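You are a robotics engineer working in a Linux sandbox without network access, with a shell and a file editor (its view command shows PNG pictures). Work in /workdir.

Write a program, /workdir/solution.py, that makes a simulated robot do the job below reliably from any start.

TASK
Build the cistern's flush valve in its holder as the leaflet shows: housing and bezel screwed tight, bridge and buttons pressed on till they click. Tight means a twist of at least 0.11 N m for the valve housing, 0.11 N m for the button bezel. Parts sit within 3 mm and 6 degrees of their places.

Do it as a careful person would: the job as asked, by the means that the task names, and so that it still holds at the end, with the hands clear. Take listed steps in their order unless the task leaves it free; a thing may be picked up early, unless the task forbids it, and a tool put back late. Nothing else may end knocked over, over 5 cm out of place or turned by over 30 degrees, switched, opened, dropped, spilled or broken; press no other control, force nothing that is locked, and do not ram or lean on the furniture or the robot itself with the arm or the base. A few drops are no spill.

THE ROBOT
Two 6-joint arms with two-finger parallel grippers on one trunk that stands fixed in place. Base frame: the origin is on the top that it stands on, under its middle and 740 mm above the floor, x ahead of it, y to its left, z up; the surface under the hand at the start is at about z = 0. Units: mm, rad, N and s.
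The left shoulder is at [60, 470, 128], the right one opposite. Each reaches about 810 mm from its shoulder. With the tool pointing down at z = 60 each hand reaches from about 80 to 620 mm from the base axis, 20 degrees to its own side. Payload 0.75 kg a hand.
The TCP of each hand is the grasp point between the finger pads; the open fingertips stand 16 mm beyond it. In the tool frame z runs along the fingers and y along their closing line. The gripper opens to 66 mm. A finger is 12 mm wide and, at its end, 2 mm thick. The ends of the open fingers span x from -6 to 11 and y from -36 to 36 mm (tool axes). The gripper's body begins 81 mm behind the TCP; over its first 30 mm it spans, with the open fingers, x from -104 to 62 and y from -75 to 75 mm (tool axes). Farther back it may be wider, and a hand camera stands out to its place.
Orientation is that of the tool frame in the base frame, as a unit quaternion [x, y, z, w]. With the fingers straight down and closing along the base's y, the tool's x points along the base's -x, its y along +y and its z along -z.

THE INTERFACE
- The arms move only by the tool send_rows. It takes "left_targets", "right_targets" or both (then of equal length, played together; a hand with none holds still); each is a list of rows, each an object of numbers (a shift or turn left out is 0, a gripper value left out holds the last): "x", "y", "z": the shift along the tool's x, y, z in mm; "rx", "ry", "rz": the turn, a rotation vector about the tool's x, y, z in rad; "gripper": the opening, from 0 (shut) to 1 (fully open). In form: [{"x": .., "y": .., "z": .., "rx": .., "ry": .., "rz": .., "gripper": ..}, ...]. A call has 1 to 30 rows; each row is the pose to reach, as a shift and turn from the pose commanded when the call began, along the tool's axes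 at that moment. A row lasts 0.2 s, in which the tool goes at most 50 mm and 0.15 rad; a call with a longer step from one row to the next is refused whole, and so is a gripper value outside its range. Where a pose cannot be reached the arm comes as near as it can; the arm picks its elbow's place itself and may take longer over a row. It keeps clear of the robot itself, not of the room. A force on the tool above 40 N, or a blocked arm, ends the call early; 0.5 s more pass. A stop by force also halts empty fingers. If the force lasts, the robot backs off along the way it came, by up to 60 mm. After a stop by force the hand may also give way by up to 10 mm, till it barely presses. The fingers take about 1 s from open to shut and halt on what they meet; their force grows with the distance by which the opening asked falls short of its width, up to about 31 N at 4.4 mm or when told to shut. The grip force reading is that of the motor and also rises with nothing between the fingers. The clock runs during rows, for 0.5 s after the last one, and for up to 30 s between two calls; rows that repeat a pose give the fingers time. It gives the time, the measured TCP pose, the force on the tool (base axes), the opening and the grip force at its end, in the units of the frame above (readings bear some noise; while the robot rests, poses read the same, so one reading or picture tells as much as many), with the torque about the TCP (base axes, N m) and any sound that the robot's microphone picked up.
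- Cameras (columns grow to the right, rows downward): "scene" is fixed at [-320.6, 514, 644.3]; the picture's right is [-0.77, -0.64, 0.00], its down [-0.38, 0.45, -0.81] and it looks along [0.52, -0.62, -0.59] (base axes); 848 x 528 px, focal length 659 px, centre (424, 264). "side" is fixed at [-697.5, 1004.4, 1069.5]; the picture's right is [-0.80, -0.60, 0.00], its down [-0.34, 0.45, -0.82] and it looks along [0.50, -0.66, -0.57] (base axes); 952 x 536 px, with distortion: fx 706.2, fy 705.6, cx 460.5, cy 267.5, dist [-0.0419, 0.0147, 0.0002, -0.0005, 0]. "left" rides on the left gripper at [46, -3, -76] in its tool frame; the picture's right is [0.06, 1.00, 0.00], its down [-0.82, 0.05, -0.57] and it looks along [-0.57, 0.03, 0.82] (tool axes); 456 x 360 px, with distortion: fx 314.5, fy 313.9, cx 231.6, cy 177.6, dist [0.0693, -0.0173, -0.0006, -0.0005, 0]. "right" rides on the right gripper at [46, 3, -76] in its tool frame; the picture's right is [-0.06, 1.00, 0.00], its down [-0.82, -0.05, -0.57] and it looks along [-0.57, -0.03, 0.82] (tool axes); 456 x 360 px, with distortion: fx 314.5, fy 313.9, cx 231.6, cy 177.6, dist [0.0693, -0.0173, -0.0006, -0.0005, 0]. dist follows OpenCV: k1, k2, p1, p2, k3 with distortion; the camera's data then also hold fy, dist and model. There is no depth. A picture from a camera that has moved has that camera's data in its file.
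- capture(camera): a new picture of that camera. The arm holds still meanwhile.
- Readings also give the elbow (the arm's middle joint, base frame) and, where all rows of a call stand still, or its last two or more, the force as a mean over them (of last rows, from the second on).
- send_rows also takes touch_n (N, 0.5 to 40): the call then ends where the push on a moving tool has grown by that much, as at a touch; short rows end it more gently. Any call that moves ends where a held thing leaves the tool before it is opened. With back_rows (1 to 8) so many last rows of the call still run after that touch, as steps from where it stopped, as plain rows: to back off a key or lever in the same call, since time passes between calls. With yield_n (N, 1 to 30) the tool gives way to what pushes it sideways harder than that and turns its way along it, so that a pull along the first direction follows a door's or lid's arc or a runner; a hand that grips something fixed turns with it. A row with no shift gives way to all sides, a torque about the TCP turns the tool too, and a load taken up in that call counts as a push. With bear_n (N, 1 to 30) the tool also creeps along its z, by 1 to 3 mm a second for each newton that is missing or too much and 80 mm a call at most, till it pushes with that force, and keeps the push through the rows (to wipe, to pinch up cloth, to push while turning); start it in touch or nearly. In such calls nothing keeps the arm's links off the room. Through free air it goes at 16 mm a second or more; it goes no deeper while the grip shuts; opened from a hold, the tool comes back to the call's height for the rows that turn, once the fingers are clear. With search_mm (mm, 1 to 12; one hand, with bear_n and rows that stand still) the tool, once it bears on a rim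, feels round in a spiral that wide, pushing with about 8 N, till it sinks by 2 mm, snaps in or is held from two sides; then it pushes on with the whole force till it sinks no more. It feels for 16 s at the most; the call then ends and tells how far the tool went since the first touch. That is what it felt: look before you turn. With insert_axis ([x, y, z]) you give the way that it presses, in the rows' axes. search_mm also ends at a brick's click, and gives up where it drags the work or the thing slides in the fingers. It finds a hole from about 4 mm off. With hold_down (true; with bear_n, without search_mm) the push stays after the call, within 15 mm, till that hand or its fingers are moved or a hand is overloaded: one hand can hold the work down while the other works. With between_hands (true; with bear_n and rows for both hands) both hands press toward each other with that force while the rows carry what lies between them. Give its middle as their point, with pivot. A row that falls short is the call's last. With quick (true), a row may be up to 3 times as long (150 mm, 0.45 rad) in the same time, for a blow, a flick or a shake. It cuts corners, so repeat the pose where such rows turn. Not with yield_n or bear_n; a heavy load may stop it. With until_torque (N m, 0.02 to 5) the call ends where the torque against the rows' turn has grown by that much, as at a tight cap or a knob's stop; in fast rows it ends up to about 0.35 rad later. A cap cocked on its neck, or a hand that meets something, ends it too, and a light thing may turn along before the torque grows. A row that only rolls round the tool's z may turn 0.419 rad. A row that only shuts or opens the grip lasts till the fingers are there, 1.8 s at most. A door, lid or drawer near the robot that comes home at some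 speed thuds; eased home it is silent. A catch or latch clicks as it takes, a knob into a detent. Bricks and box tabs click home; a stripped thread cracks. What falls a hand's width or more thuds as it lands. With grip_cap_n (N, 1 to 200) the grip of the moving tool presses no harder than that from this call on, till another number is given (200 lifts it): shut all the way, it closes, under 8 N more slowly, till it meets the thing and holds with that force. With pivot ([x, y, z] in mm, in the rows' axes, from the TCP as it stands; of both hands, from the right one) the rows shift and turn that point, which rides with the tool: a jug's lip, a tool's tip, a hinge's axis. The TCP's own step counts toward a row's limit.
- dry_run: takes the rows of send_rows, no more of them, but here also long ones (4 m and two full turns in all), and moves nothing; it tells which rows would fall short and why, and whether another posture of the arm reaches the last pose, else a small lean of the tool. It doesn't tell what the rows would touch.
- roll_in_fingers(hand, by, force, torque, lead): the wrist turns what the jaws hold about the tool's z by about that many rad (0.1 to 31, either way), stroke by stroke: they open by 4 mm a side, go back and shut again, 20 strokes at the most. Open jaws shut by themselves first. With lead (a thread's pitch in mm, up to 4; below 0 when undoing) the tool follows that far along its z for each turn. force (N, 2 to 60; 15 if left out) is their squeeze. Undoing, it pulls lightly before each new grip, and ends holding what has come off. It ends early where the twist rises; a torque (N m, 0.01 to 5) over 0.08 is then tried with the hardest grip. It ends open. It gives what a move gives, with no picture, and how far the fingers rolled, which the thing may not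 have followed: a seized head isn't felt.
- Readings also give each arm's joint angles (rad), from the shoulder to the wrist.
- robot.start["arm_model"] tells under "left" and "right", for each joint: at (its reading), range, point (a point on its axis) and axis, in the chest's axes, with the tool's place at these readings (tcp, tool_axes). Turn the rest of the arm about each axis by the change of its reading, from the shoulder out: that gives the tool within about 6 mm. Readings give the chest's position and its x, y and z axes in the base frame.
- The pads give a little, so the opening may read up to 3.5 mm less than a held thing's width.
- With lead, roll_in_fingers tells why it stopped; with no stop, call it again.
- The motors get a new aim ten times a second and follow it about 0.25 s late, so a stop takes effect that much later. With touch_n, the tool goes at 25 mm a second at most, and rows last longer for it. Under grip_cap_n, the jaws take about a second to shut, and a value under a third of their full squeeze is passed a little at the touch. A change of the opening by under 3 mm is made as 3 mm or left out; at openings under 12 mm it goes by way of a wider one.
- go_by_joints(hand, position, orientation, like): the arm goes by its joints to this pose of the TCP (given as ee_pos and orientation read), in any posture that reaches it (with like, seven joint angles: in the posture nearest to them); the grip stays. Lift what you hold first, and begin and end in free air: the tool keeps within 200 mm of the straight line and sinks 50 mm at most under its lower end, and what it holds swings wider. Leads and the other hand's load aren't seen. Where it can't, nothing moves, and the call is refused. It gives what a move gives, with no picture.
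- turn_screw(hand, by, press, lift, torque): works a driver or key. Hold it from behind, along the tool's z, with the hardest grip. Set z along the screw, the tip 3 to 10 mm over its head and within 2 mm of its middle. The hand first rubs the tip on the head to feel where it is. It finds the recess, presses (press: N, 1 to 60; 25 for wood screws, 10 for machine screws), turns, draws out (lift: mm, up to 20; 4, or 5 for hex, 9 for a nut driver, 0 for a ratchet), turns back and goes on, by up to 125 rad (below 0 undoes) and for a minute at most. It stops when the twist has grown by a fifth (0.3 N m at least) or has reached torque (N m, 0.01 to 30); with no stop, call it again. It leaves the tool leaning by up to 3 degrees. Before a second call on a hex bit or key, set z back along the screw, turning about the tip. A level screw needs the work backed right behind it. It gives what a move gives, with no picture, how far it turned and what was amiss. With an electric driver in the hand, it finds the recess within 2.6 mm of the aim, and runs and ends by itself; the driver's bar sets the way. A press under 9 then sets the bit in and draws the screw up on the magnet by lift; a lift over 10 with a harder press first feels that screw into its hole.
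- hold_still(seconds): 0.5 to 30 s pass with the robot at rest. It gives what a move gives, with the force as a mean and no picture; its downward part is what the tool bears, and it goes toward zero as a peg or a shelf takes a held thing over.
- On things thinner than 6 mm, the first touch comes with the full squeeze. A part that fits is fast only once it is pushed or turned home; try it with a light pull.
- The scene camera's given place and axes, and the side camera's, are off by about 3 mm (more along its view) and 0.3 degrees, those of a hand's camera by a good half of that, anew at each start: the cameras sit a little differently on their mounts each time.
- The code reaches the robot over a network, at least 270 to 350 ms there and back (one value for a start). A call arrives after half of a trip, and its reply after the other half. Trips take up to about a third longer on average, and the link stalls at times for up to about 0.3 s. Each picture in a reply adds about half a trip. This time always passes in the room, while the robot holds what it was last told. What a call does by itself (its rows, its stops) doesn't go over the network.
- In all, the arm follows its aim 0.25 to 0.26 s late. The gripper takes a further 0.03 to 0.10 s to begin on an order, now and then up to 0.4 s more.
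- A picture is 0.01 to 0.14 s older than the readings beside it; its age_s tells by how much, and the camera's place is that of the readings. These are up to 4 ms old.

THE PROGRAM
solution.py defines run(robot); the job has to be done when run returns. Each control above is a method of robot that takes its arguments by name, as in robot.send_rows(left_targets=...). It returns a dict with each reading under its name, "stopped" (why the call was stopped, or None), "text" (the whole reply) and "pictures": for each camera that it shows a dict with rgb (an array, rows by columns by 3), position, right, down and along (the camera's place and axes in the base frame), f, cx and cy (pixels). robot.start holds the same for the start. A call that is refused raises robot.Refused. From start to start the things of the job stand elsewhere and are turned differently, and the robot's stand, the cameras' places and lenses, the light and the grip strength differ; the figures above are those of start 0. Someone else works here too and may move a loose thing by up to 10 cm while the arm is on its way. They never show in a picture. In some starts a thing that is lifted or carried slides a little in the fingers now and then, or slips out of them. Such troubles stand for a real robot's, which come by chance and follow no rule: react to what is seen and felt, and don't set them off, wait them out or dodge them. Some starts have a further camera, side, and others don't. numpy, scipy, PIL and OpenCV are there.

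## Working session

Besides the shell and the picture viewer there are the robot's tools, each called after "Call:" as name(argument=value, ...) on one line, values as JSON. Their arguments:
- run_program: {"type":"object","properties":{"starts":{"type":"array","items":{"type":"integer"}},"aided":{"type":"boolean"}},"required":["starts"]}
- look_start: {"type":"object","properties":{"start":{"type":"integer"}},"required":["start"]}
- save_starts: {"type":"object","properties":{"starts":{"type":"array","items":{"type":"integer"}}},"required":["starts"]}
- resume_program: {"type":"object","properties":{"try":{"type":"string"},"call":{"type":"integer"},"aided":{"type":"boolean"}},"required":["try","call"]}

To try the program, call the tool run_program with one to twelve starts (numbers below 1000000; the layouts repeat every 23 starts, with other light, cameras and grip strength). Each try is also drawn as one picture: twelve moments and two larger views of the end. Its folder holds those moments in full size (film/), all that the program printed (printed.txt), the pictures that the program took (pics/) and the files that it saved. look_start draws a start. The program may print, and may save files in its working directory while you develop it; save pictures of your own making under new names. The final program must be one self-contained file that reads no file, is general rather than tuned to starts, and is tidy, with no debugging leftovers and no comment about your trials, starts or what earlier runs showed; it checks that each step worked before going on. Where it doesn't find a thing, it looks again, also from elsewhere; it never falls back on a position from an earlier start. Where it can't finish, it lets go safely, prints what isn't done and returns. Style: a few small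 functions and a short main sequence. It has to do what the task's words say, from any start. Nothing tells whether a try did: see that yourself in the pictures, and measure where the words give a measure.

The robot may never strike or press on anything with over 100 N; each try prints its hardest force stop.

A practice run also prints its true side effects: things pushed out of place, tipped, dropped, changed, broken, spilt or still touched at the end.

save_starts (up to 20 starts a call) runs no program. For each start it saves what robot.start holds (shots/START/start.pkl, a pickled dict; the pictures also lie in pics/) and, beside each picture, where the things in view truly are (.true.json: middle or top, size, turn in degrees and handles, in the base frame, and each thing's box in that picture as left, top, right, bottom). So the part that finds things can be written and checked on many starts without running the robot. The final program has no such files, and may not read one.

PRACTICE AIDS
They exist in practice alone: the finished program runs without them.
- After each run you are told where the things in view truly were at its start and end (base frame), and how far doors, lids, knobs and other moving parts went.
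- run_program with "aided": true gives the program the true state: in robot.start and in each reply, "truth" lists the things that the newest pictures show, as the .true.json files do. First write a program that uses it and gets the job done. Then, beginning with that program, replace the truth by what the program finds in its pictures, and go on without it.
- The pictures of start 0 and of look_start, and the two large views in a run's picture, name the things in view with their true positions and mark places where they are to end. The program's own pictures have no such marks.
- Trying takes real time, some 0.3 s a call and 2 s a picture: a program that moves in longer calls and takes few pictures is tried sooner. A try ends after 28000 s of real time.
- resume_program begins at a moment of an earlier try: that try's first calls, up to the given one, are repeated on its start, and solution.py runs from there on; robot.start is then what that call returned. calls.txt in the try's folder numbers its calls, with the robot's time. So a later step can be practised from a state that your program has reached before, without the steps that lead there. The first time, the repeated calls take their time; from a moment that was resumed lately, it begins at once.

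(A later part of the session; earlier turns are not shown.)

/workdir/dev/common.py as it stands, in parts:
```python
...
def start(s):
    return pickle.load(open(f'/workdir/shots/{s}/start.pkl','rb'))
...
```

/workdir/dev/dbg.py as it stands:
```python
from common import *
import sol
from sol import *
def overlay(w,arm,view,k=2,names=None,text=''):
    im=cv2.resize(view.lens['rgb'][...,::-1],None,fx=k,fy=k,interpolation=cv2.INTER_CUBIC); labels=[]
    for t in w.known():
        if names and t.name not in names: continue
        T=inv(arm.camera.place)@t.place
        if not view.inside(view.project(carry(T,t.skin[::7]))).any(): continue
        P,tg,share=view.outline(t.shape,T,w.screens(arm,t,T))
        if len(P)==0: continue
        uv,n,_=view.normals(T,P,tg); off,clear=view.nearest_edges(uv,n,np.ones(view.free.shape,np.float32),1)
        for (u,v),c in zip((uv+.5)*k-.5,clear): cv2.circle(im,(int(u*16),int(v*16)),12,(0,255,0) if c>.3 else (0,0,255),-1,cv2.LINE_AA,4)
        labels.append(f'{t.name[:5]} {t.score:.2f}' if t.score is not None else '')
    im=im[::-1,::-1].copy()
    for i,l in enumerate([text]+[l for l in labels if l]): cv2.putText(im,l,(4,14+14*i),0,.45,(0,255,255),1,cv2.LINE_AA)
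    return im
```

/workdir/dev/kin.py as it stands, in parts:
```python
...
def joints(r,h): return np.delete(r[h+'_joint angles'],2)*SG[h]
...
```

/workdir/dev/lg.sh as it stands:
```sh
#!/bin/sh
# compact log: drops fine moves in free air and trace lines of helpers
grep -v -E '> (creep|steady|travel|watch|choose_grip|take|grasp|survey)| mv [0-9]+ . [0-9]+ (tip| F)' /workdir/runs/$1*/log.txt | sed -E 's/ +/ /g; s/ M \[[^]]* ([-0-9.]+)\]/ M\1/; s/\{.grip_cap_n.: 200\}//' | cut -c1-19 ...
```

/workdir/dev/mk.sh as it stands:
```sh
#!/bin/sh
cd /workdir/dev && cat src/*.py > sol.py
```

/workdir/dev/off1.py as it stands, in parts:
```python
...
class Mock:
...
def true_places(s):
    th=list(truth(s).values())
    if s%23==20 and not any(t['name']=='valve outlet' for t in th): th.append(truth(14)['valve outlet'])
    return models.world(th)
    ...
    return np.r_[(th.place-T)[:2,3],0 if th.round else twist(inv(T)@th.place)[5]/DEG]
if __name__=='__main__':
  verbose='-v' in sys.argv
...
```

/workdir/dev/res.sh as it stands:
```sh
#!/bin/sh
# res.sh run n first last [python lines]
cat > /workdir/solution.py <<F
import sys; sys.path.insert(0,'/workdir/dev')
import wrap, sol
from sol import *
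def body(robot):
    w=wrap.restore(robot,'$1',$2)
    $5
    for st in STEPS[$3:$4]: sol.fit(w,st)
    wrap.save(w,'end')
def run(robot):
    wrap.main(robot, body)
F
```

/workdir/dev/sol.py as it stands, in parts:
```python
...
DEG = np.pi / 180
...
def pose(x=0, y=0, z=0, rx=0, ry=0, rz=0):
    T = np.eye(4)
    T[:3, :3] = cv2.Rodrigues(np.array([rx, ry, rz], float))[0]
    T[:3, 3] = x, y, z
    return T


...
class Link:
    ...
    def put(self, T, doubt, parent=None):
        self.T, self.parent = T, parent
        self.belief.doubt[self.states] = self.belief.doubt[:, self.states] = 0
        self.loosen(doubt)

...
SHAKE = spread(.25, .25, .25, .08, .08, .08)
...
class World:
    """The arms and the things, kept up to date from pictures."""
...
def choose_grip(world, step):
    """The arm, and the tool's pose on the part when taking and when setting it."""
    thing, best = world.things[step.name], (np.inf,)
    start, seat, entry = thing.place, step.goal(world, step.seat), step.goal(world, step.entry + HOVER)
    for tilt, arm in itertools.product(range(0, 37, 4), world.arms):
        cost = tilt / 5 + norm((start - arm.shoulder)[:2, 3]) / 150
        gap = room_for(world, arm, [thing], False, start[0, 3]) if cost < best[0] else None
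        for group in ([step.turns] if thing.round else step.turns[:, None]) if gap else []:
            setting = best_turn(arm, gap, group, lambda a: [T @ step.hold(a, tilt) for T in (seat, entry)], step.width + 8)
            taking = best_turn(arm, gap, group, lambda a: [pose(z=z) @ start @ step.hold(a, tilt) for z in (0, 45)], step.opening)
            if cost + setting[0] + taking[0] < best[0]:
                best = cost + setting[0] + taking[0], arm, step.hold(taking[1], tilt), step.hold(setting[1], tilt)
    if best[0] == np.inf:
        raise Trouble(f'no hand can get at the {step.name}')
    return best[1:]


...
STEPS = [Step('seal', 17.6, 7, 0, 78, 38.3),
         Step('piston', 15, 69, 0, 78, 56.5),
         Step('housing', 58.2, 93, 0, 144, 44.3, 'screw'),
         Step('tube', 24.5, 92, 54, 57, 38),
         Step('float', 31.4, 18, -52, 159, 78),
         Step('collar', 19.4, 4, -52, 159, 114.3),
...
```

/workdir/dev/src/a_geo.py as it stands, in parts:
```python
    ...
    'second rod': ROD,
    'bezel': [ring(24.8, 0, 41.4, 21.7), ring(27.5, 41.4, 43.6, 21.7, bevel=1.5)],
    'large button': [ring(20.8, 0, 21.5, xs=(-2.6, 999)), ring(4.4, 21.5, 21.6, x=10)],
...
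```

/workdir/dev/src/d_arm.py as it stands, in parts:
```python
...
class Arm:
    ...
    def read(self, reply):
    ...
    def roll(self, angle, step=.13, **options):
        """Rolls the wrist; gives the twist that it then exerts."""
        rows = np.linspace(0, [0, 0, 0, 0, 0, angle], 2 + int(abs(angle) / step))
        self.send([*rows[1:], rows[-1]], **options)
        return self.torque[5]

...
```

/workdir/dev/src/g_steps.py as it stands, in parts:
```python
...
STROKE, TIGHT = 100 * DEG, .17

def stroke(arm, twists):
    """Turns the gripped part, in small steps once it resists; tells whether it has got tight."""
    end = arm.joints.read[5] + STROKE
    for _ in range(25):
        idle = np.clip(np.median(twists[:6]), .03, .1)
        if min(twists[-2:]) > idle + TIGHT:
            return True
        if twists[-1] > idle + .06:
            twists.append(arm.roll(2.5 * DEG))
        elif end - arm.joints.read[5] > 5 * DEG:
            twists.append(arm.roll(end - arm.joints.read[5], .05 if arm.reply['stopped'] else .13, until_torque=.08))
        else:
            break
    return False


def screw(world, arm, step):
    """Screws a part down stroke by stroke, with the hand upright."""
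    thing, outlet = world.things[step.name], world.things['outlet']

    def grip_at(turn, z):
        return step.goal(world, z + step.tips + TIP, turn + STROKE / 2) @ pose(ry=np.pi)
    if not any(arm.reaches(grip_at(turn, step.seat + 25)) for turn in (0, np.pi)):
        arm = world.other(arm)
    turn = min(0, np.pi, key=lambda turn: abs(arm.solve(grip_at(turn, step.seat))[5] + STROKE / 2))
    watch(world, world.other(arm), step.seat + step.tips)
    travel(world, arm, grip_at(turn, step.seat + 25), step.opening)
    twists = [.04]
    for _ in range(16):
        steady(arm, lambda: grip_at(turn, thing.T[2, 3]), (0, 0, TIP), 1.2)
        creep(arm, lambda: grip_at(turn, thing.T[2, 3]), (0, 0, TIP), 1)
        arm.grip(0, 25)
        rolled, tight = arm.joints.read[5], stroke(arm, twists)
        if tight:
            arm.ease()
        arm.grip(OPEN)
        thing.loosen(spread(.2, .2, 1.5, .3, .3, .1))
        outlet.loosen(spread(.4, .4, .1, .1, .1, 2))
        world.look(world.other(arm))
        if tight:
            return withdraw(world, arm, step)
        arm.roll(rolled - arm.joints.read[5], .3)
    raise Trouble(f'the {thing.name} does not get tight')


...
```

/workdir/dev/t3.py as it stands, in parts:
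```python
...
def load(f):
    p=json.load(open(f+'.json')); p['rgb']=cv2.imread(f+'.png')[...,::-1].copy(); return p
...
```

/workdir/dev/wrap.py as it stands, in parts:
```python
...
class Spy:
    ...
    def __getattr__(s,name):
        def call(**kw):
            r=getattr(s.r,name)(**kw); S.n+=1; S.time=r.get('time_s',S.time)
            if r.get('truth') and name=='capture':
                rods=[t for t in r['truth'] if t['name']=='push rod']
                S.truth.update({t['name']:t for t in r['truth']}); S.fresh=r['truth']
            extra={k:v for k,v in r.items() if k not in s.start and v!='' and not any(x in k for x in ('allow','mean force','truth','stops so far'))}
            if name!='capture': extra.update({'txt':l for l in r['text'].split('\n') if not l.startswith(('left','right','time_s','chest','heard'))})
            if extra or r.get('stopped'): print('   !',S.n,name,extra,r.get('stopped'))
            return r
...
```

Call:
resume_program(try="014_start0", call=561, aided=true)

```text
start 0: the program ran to its end; ended at 1076 s after 74 calls; force stops 0; side effects: ut flush bezel is still touched; picture: runs/017_start0/film.png
truly, at the start (base frame, mm): rubber seal middle [89.0, 183.0, 9.0], turned -86.0 degrees; valve piston middle [-16.0, 140.0, 44.0], turned -103.0 degrees; overflow tube middle [170.0, -242.0, 63.0], turned -90.0 degrees; float middle [198.0, 109.0, 18.0], turned -89.0 degrees; stop collar middle [167.0, 282.0, 7.0], turned -62.0 degrees; push rod middle [170.0, -152.0, 30.0], turned -90.0 degrees; push rod middle [170.0, -192.0, 30.0], turned -90.0 degrees; valve housing middle [76.0, 263.0, 55.0], turned -92.0 degrees; valve bridge middle [71.0, -193.0, 17.0], turned -82.0 degrees; button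 bezel middle [244.0, -350.0, 22.0], turned -86.0 degrees; large flush button middle [-43.0, -236.0, 11.0], turned -56.0 degrees; small flush button middle [162.0, -386.0, 11.0], turned -129.0 degrees; leaflet middle [452.0, 127.0, 133.0], turned -74.0 degrees; valve outlet middle [130.0, -6.0, 81.0], turned -90.0 degrees
truly, at the end (base frame, mm): rubber seal middle [130.0, -1.0, 47.0], turned -26.0 degrees; valve piston middle [130.0, 0.0, 100.0], turned -39.0 degrees; overflow tube middle [130.0, -54.0, 93.0], turned -58.0 degrees; float middle [129.0, 52.0, 96.0], turned -97.0 degrees; stop collar middle [129.0, 52.0, 121.0], turned -76.0 degrees; push rod middle [130.0, 10.0, 174.0], turned -77.0 degrees; push rod middle [130.0, -10.0, 174.0], turned -77.0 degrees; valve housing middle [130.0, 0.0, 93.0], turned -82.0 degrees; valve bridge middle [130.0, -5.0, 157.0], turned -88.0 degrees; button bezel middle [130.0, 0.0, 184.0], turned -51.0 degrees; large flush button middle [-43.0, -236.0, 11.0], turned -56.0 degrees; small flush button middle [162.0, -386.0, 11.0], turned -129.0 degrees; valve outlet middle [130.0, -6.0, 81.0], turned -89.0 degrees; leaflet middle [452.0, 127.0, 133.0], turned -74.0 degrees
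```

View /workdir/dev/m.png

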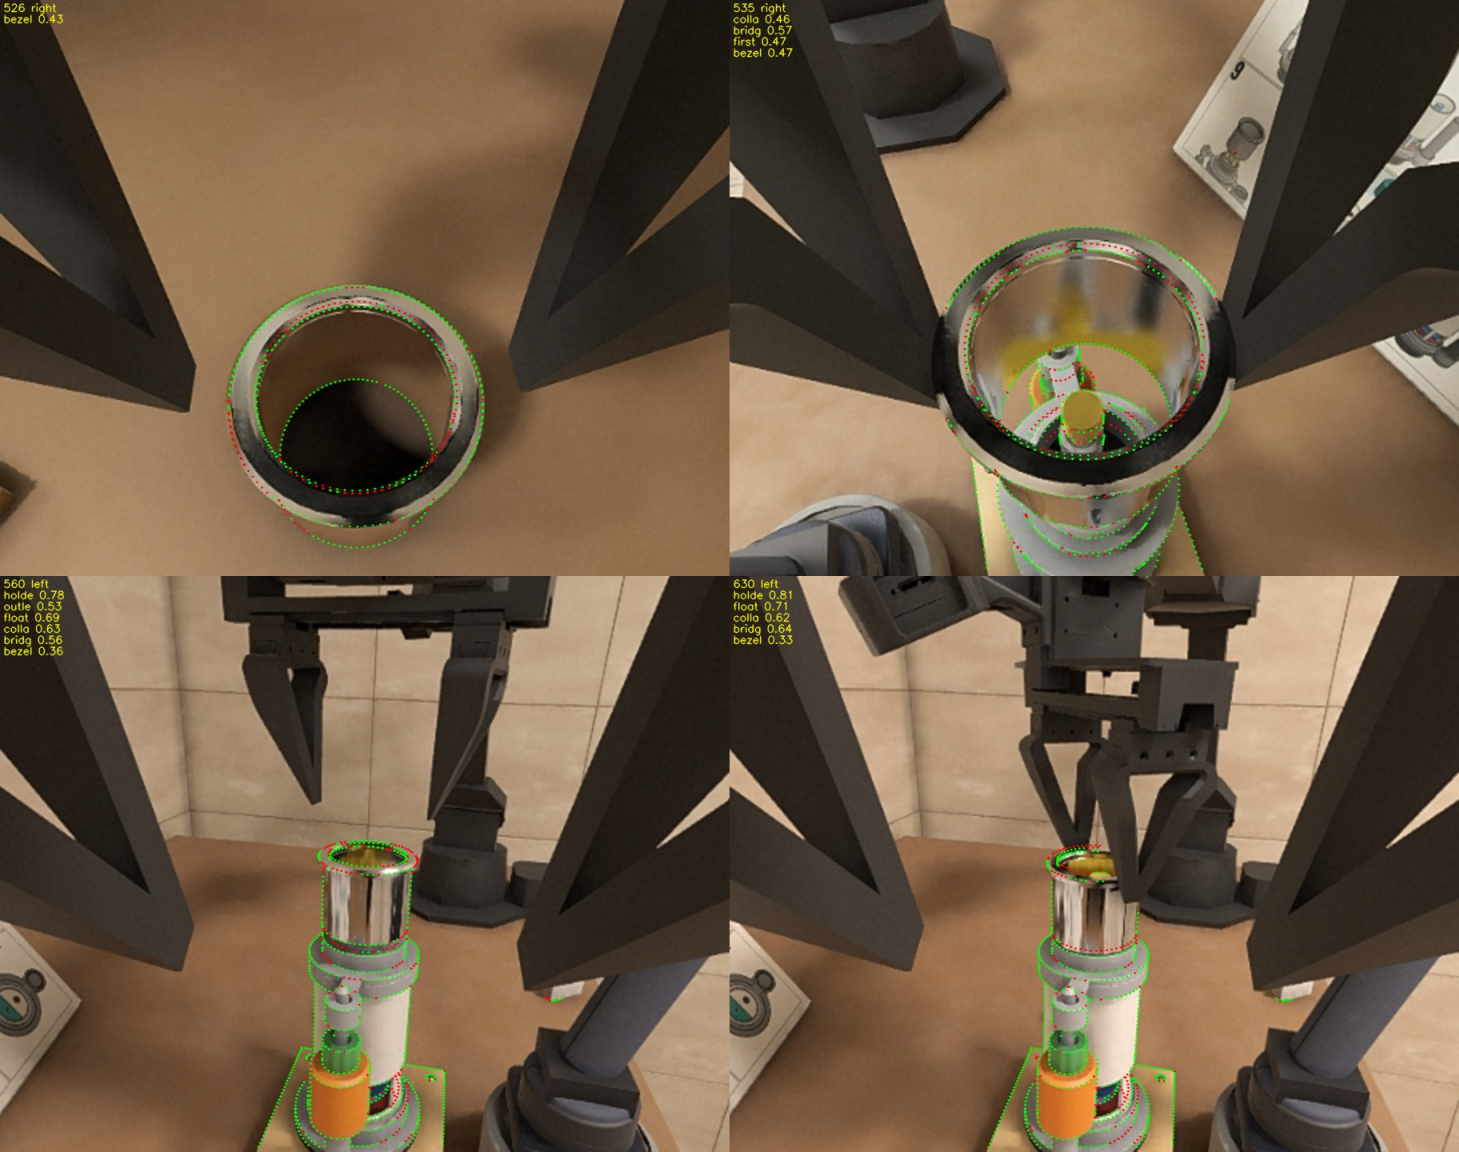

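```bash
cd /workdir; sed -i "s/\[ring(24.8, 0, 41.4, 21.7), ring(27.5, 41.4, 43.6, 21.7, bevel=1.5)\]/[ring(24.8, 0, 43.6, 21.7), ring(27.5, 41.2, 42.1, 23)]/" dev/src/a_geo.py; tail -42 runs/017_start0/log.txt | sed -E 's/ +/ /g; s/ M \[[^]]* ([-0-9.]+)\]/ M\1/' | cut -c1-200
```

```text
 mv 630 r 3 tip[1.8 -2.7 27.9] F [0.9 9.6 4.0] M-0.03 w 65.7 {'grip_cap_n': 200}
 look 631 l bezel set 0.36/0.7/1 [-0.6 0.3 163.1 -0.1 0.7 -0.1] true[-0 -0] z[162 206] tilt 0 yaw 46 
 mv 632 r 7 tip[3.1 1.3 31.0] F [0.6 7.1 3.6] M-0.04 w 65.7 
 > steady #632 t=1072
 > creep #632 t=1072
 mv 633 r 3 tip[3.0 1.4 31.0] F [0.5 3.5 0.2] M0.00 w 54.7 {'grip_cap_n': 25}
 ! 634 send_rows {'stopped in row 3 (right hand)': 'the torque grew by the amount asked; the commanded pose is now the measured one', 'txt': 'stopped in row 3 (right hand): the torque grew by the amou
 mv 634 r 15 tip[3.2 0.6 30.9] F [0.8 8.2 4.7] M-0.11 w 54.7 {'until_torque': 0.08}
 mv 634 r 35 tip[3.2 0.6 30.9] F [0.8 8.2 4.7] M-0.11 w 54.7 {'until_torque': 0.08}
Traceback (most recent call last):
 File "/workdir/dev/wrap.py", line 88, in main
 try: body(Spy(robot))
 ~~~~^^^^^^^^^^^^
 File "solution.py", line 6, in body
 sol.screw(w,w.arms[1],STEPS[9])
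 ~~~~~~~~~^^^^^^^^^^^^^^^^^^^^^^
 File "/workdir/dev/wrap.py", line 77, in h
 r=g(*a,**k)
 File "/workdir/dev/sol.py", line 934, in screw
 rolled, tight = arm.joints.read[5], stroke(arm, twists)
 ~~~~~~^^^^^^^^^^^^^
 File "/workdir/dev/sol.py", line 912, in stroke
 twists.append(arm.roll(end - arm.joints.read[5], .05 if arm.reply['stopped'] else .13, until_torque=.08))
 ~~~~~~~~^^^^^^^^^^^^^^^^^^^^^^^^^^^^^^^^^^^^^^^^^^^^^^^^^^^^^^^^^^^^^^^^^^^^^^^^^^^^^^^^^^
 File "/workdir/dev/sol.py", line 494, in roll
 self.send([*rows[1:], rows[-1]], **options)
 ~~~~~~~~~^^^^^^^^^^^^^^^^^^^^^^^^^^^^^^^^^^
 File "/workdir/dev/wrap.py", line 57, in send
 try: send0(arm,changes,width,**k)
 ~~~~~^^^^^^^^^^^^^^^^^^^^^^^
 File "/workdir/dev/sol.py", line 459, in send
 self.read(self.robot.send_rows(**{self.side + '_targets': rows}, **options))
 ~~~~~~~~~~~~~~~~~~~~^^^^^^^^^^^^^^^^^^^^^^^^^^^^^^^^^^^^^^^^^^^^^
 File "/workdir/dev/wrap.py", line 15, in call
 r=getattr(s.r,name)(**kw); S.n+=1; S.time=r.get('time_s',S.time)
Refused: the rows must be a list of 1 to 30 entries
real time 249 cpu 10
```

```bash
cd /workdir/dev; grep -c 'stopped in row' ../runs/017_start0/log.txt; python3 - <<'E'
p='src/g_steps.py'; s=open(p).read()
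old=s[s.index("    end = arm.joints.read[5] + STROKE"):s.index("def screw(")]
s=s.replace(old,'''    idle = np.clip(np.median(idling), .03, .1)
    twists = [arm.roll(STROKE, until_torque=.08)]
    felt = arm.reply['stopped']
    idling += [] if felt else twists
    while len(twists) < 14 and (max(twists[-2:]) > idle + .06 or felt and len(twists) < 7):
        twists.append(arm.roll(3 * DEG))
        if min(twists[-2:]) > idle + TIGHT:
            return True
    return False


''')
s=s.replace("def stroke(arm, twists)","def stroke(arm, idling)").replace("    twists = [.04]\n","    idling = [.04]\n").replace("stroke(arm, twists)","stroke(arm, idling)").replace("range(16)","range(22)")
open(p,'w').write(s)
p='wrap.py'; s=open(p).read()
s=s.replace("'chest','heard'))","'chest','heard','stopped'))").replace("'stops so far'","'stops so far','stopped'")
open(p,'w').write(s)
E
sh mk.sh; sh res.sh 014_start0 561 10 12 "sol.screw(w,w.arms[1],STEPS[9])"
```

```text
2
```

Call:
resume_program(try="014_start0", call=561, aided=true)

```text
start 0: the program ran to its end; ended at 1074 s after 73 calls; force stops 0; side effects: none; picture: runs/018_start0/film.png
truly, at the start (base frame, mm): rubber seal middle [89.0, 183.0, 9.0], turned -86.0 degrees; valve piston middle [-16.0, 140.0, 44.0], turned -103.0 degrees; overflow tube middle [170.0, -242.0, 63.0], turned -90.0 degrees; float middle [198.0, 109.0, 18.0], turned -89.0 degrees; stop collar middle [167.0, 282.0, 7.0], turned -62.0 degrees; push rod middle [170.0, -152.0, 30.0], turned -90.0 degrees; push rod middle [170.0, -192.0, 30.0], turned -90.0 degrees; valve housing middle [76.0, 263.0, 55.0], turned -92.0 degrees; valve bridge middle [71.0, -193.0, 17.0], turned -82.0 degrees; button bezel middle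 [244.0, -350.0, 22.0], turned -86.0 degrees; large flush button middle [-43.0, -236.0, 11.0], turned -56.0 degrees; small flush button middle [162.0, -386.0, 11.0], turned -129.0 degrees; leaflet middle [452.0, 127.0, 133.0], turned -74.0 degrees; valve outlet middle [130.0, -6.0, 81.0], turned -90.0 degrees
truly, at the end (base frame, mm): rubber seal middle [131.0, -1.0, 47.0], turned -30.0 degrees; valve piston middle [131.0, -1.0, 100.0], turned -44.0 degrees; overflow tube middle [128.0, -54.0, 93.0], turned -62.0 degrees; float middle [134.0, 51.0, 96.0], turned -101.0 degrees; stop collar middle [134.0, 51.0, 121.0], turned -82.0 degrees; push rod middle [131.0, 9.0, 174.0], turned -81.0 degrees; push rod middle [130.0, -11.0, 174.0], turned -81.0 degrees; valve housing middle [131.0, -1.0, 93.0], turned -86.0 degrees; valve bridge middle [131.0, -6.0, 157.0], turned -93.0 degrees; button bezel middle [131.0, -1.0, 184.0], turned -39.0 degrees; large flush button middle [-43.0, -236.0, 11.0], turned -56.0 degrees; small flush button middle [162.0, -386.0, 11.0], turned -129.0 degrees; valve outlet middle [130.0, -6.0, 81.0], turned -93.0 degrees; leaflet middle [452.0, 127.0, 133.0], turned -74.0 degrees
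```

```bash
cd /workdir; python3 - <<'E'
import pickle,numpy as np
M=pickle.load(open('runs/018_start0/moves.pkl','rb'))
print(' '.join(f'{m[6][5]:.2f}' if m[4][5]>0 else f'|' for m in M if abs(m[4][5])>.04 and m[-1]=='screw'))
E
sh dev/lg.sh 018 | sed -n '/torque grew/,$p' | sed -E 's/ w [0-9.]+ $//'
```

```text
0.05 | 0.07 | 0.11 | 0.03 | 0.01 | 0.04 | -0.00 | 0.06 | 0.05 | 0.07 | -0.08 0.13 0.15 0.20 0.21 0.23 0.30
 ! 621 send_rows {} stopped in row 11 (right hand): the torque grew by the amount asked; the commanded pose is now the measured one
 look 631 l bezel set 0.36/0.7/1 [-0.4 0.2 162.2 -0.1 0.8 -0.1] true[1 1] z[162 206] tilt 0 yaw 54 
 look 633 l bezel set 0.37/0.9/1 [-0.5 0.1 162.4 -0.0 0.5 -0.1] true[1 1] z[162 206] tilt 0 yaw 54 
 look 634 r bezel set 0.29/0.8/1 [-0.6 0.1 162.4 -0.0 0.6 -0.1] true[1 1] z[162 206] tilt 0 yaw 54 
> fit small button #634 t=1073
 TROUBLE in choose_grip no hand can get at the small button
 TROUBLE in take no hand can get at the small button
 TROUBLE in fit no hand can get at the small button
Traceback (most recent call last):
 File "/workdir/dev/wrap.py", line 88, in main
 try: body(Spy(robot))
 ~~~~^^^^^^^^^^^^
 File "solution.py", line 7, in body
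 for st in STEPS[10:12]: sol.fit(w,st)
 ~~~~~~~^^^^^^
 File "/workdir/dev/wrap.py", line 77, in h
 r=g(*a,**k)
 File "/workdir/dev/sol.py", line 992, in fit
 arm = take(world, step)
 File "/workdir/dev/wrap.py", line 77, in h
 r=g(*a,**k)
 File "/workdir/dev/sol.py", line 836, in take
 arm, taking, thing.hold = choose_grip(world, step)
 ~~~~~~~~~~~^^^^^^^^^^^^^
 File "/workdir/dev/wrap.py", line 77, in h
 r=g(*a,**k)
 File "/workdir/dev/sol.py", line 791, in choose_grip
 raise Trouble(f'no hand can get at the {step.name}')
sol.Trouble: no hand can get at the small button
real time 241 cpu 11
```

```bash
cd /workdir/dev; sed -i 's/itertools.product(range(0, 37, 4), world.arms)/itertools.product(sorted(range(-36, 37, 4), key=abs), world.arms)/; s/cost = tilt \/ 5 +/cost = abs(tilt) \/ 5 +/' src/g_steps.py; sh mk.sh; cat > feas.py <<'E'
import sys,time
from common import *
import sol
from sol import *
from off1 import true_places,Mock
def make(s):
    R=Mock(); R.start=start(s); w=World(R); W=true_places(s); rods=[T for n,T in W if n=='rod']
    for n,t in w.things.items():
        c=[rods[n[0]=='s']] if 'rod' in n and len(rods)>(n[0]=='s') else [T for k,T in W if k==n.split()[0].replace('holder','outlet')]
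        if c: t.put(c[0],SHAKE); t.state='loose'
    return w
def desc(x): return (round(float(np.arcsin((np.cross(x[:3,1],x[:3,2]))[2])/DEG)),round(float(np.arctan2(-x[0,1],x[1,1])/DEG)))
if __name__=='__main__':
  for s in map(int,sys.argv[1:]):
    w=make(s); out=[]
    for st in STEPS:
        t=w.things[st.name]
        if t.state=='lost': out.append(st.name[:4]+'?')
        else:
          try:
            a,h1,h2=choose_grip(w,st)[:3]; out.append(f'{st.name[:4]}:{a.side[0]}{-desc(h1)[0]}')
          except Trouble: out.append(f'{st.name.upper()}{t.T[:2,3].round()}')
        t.put(pose(st.x,0,st.seat-6*(st.joint=='screw')),SHAKE,w.things['outlet']); t.state='set'
    print(s,*out,flush=True)
E
export OMP_NUM_THREADS=1; time (python3 feas.py $(seq 0 11) > o1.txt & python3 feas.py $(seq 12 22) > o2.txt; wait); cat o1.txt o2.txt
```

```text
0 seal:l-8 pist:l0 hous:l0 tube:r0 floa:l8 coll:l0 brid:r0 firs:r0 seco:r0 beze:r0 SMALL BUTTON[ 154. -395.] larg:r0
1 seal:l0 pist:l0 hous:l0 tube:r0 floa:l8 coll:l0 brid:r0 firs:r0 seco:r0 beze:r0 smal:r0 larg:r0
2 seal:l0 pist:l0 hous:l0 tube:r0 floa:l8 coll:l0 brid:r0 firs:r0 seco:r0 beze:r0 SMALL BUTTON[  38. -357.] larg:r0
3 seal:r0 pist:r0 hous:r4 tube:l0 floa:r8 coll:r0 brid:l0 firs:l0 seco:l0 beze:l0 smal:l4 larg:l0
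4 seal:l0 pist:l0 hous:l0 tube:r0 floa:l8 coll:l0 brid:r0 firs:r0 seco:r0 beze:r0 smal:r0 larg:r0
5 seal:l0 pist:l0 hous:l0 tube:r0 floa:l8 coll:l-8 brid:r0 firs:r0 seco:r0 beze:r0 smal:r0 larg:r0
6 seal:r0 pist:r0 hous:r4 tube:l0 floa:r8 coll:r0 brid:l0 firs:l0 seco:l0 beze:l0 smal:l0 larg:l0
7 seal:l0 pist:l0 hous:l0 tube:r0 floa:l8 coll:l0 brid:r0 firs:r0 seco:r0 beze:r0 smal:r0 larg:r0
8 seal:l0 pist:l0 hous:l0 tube:r0 floa:l8 coll:l0 brid:r4 firs:r12 seco:r4 beze:r12 SMALL BUTTON[  26. -284.] LARGE BUTTON[ -41. -155.]
9 seal:l0 pist:l0 hous:l0 tube:r0 floa:l8 coll:l0 brid:r0 firs:r0 seco:r0 beze:r0 smal:r-4 larg:r0
10 seal:r0 pist:r0 hous:r0 tube:l0 floa:r8 coll:r0 brid:r12 firs:r0 seco:r4 beze:l24 SMALL BUTTON[250. 205.] LARGE BUTTON[177. 219.]
11 seal:l0 pist:l0 hous:l0 tube:r0 floa:l8 coll:l0 brid:r0 firs:r0 seco:r0 beze:r0 smal:r0 larg:r0
12 seal:l0 pist:l0 hous:l0 tube:r0 floa:l8 coll:l0 brid:r4 firs:r12 seco:r4 beze:r12 SMALL BUTTON[  62. -337.] larg:r8
13 seal:l0 pist:l0 hous:l0 tube:r0 floa:l8 coll:l0 brid:r0 firs:r0 seco:r0 beze:r0 smal:r-4 larg:r0
14 seal:l0 pist:l4 hous:l12 tube:r0 floa:l8 coll:l0 brid:r0 firs:r0 seco:r0 beze:r0 smal:r0 larg:r0
15 seal:l0 pist:l0 hous:l0 tube:r0 floa:l8 coll:l0 brid:r0 firs:r0 seco:r0 beze:r0 SMALL BUTTON[  14. -363.] larg:r0
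16 seal:l0 pist:l0 hous:l0 tube:r0 floa:l8 coll:l0 brid:r0 firs:r0 seco:r0 beze:r0 smal:r0 larg:r0
17 seal:l0 pist:l0 hous:l0 tube:r0 floa:l8 coll:l0 brid:r0 firs:r0 seco:r0 beze:r0 smal:r-4 larg:r0
18 seal:l0 pist:l0 hous:l0 tube:r0 floa:l8 coll:l0 brid:r0 firs:r0 seco:r0 beze:r0 smal:r0 larg:r0
19 seal:l0 pist:l0 hous:l0 tube:r0 floa:l8 coll:l-8 brid:r0 firs:r0 seco:r0 beze:r0 smal:r0 larg:r0
20 seal:l0 pist:l0 hous:l12 tube:r0 floa:l8 coll:l0 brid:r0 firs:r0 seco:r0 beze:r0 smal:r0 larg:r0
21 seal:l0 pist:l0 hous:l0 tube:r0 floa:l8 coll:l-4 brid:r4 firs:r12 seco:r4 beze:r12 SMALL BUTTON[ -35. -350.] larg:r8
22 seal:l0 pist:l0 hous:l0 tube:r0 floa:l8 coll:l0 brid:r0 firs:r0 seco:r0 beze:r0 smal:r0 larg:r0
real	5m11.316s
user	9m55.255s
sys	0m19.350s
```

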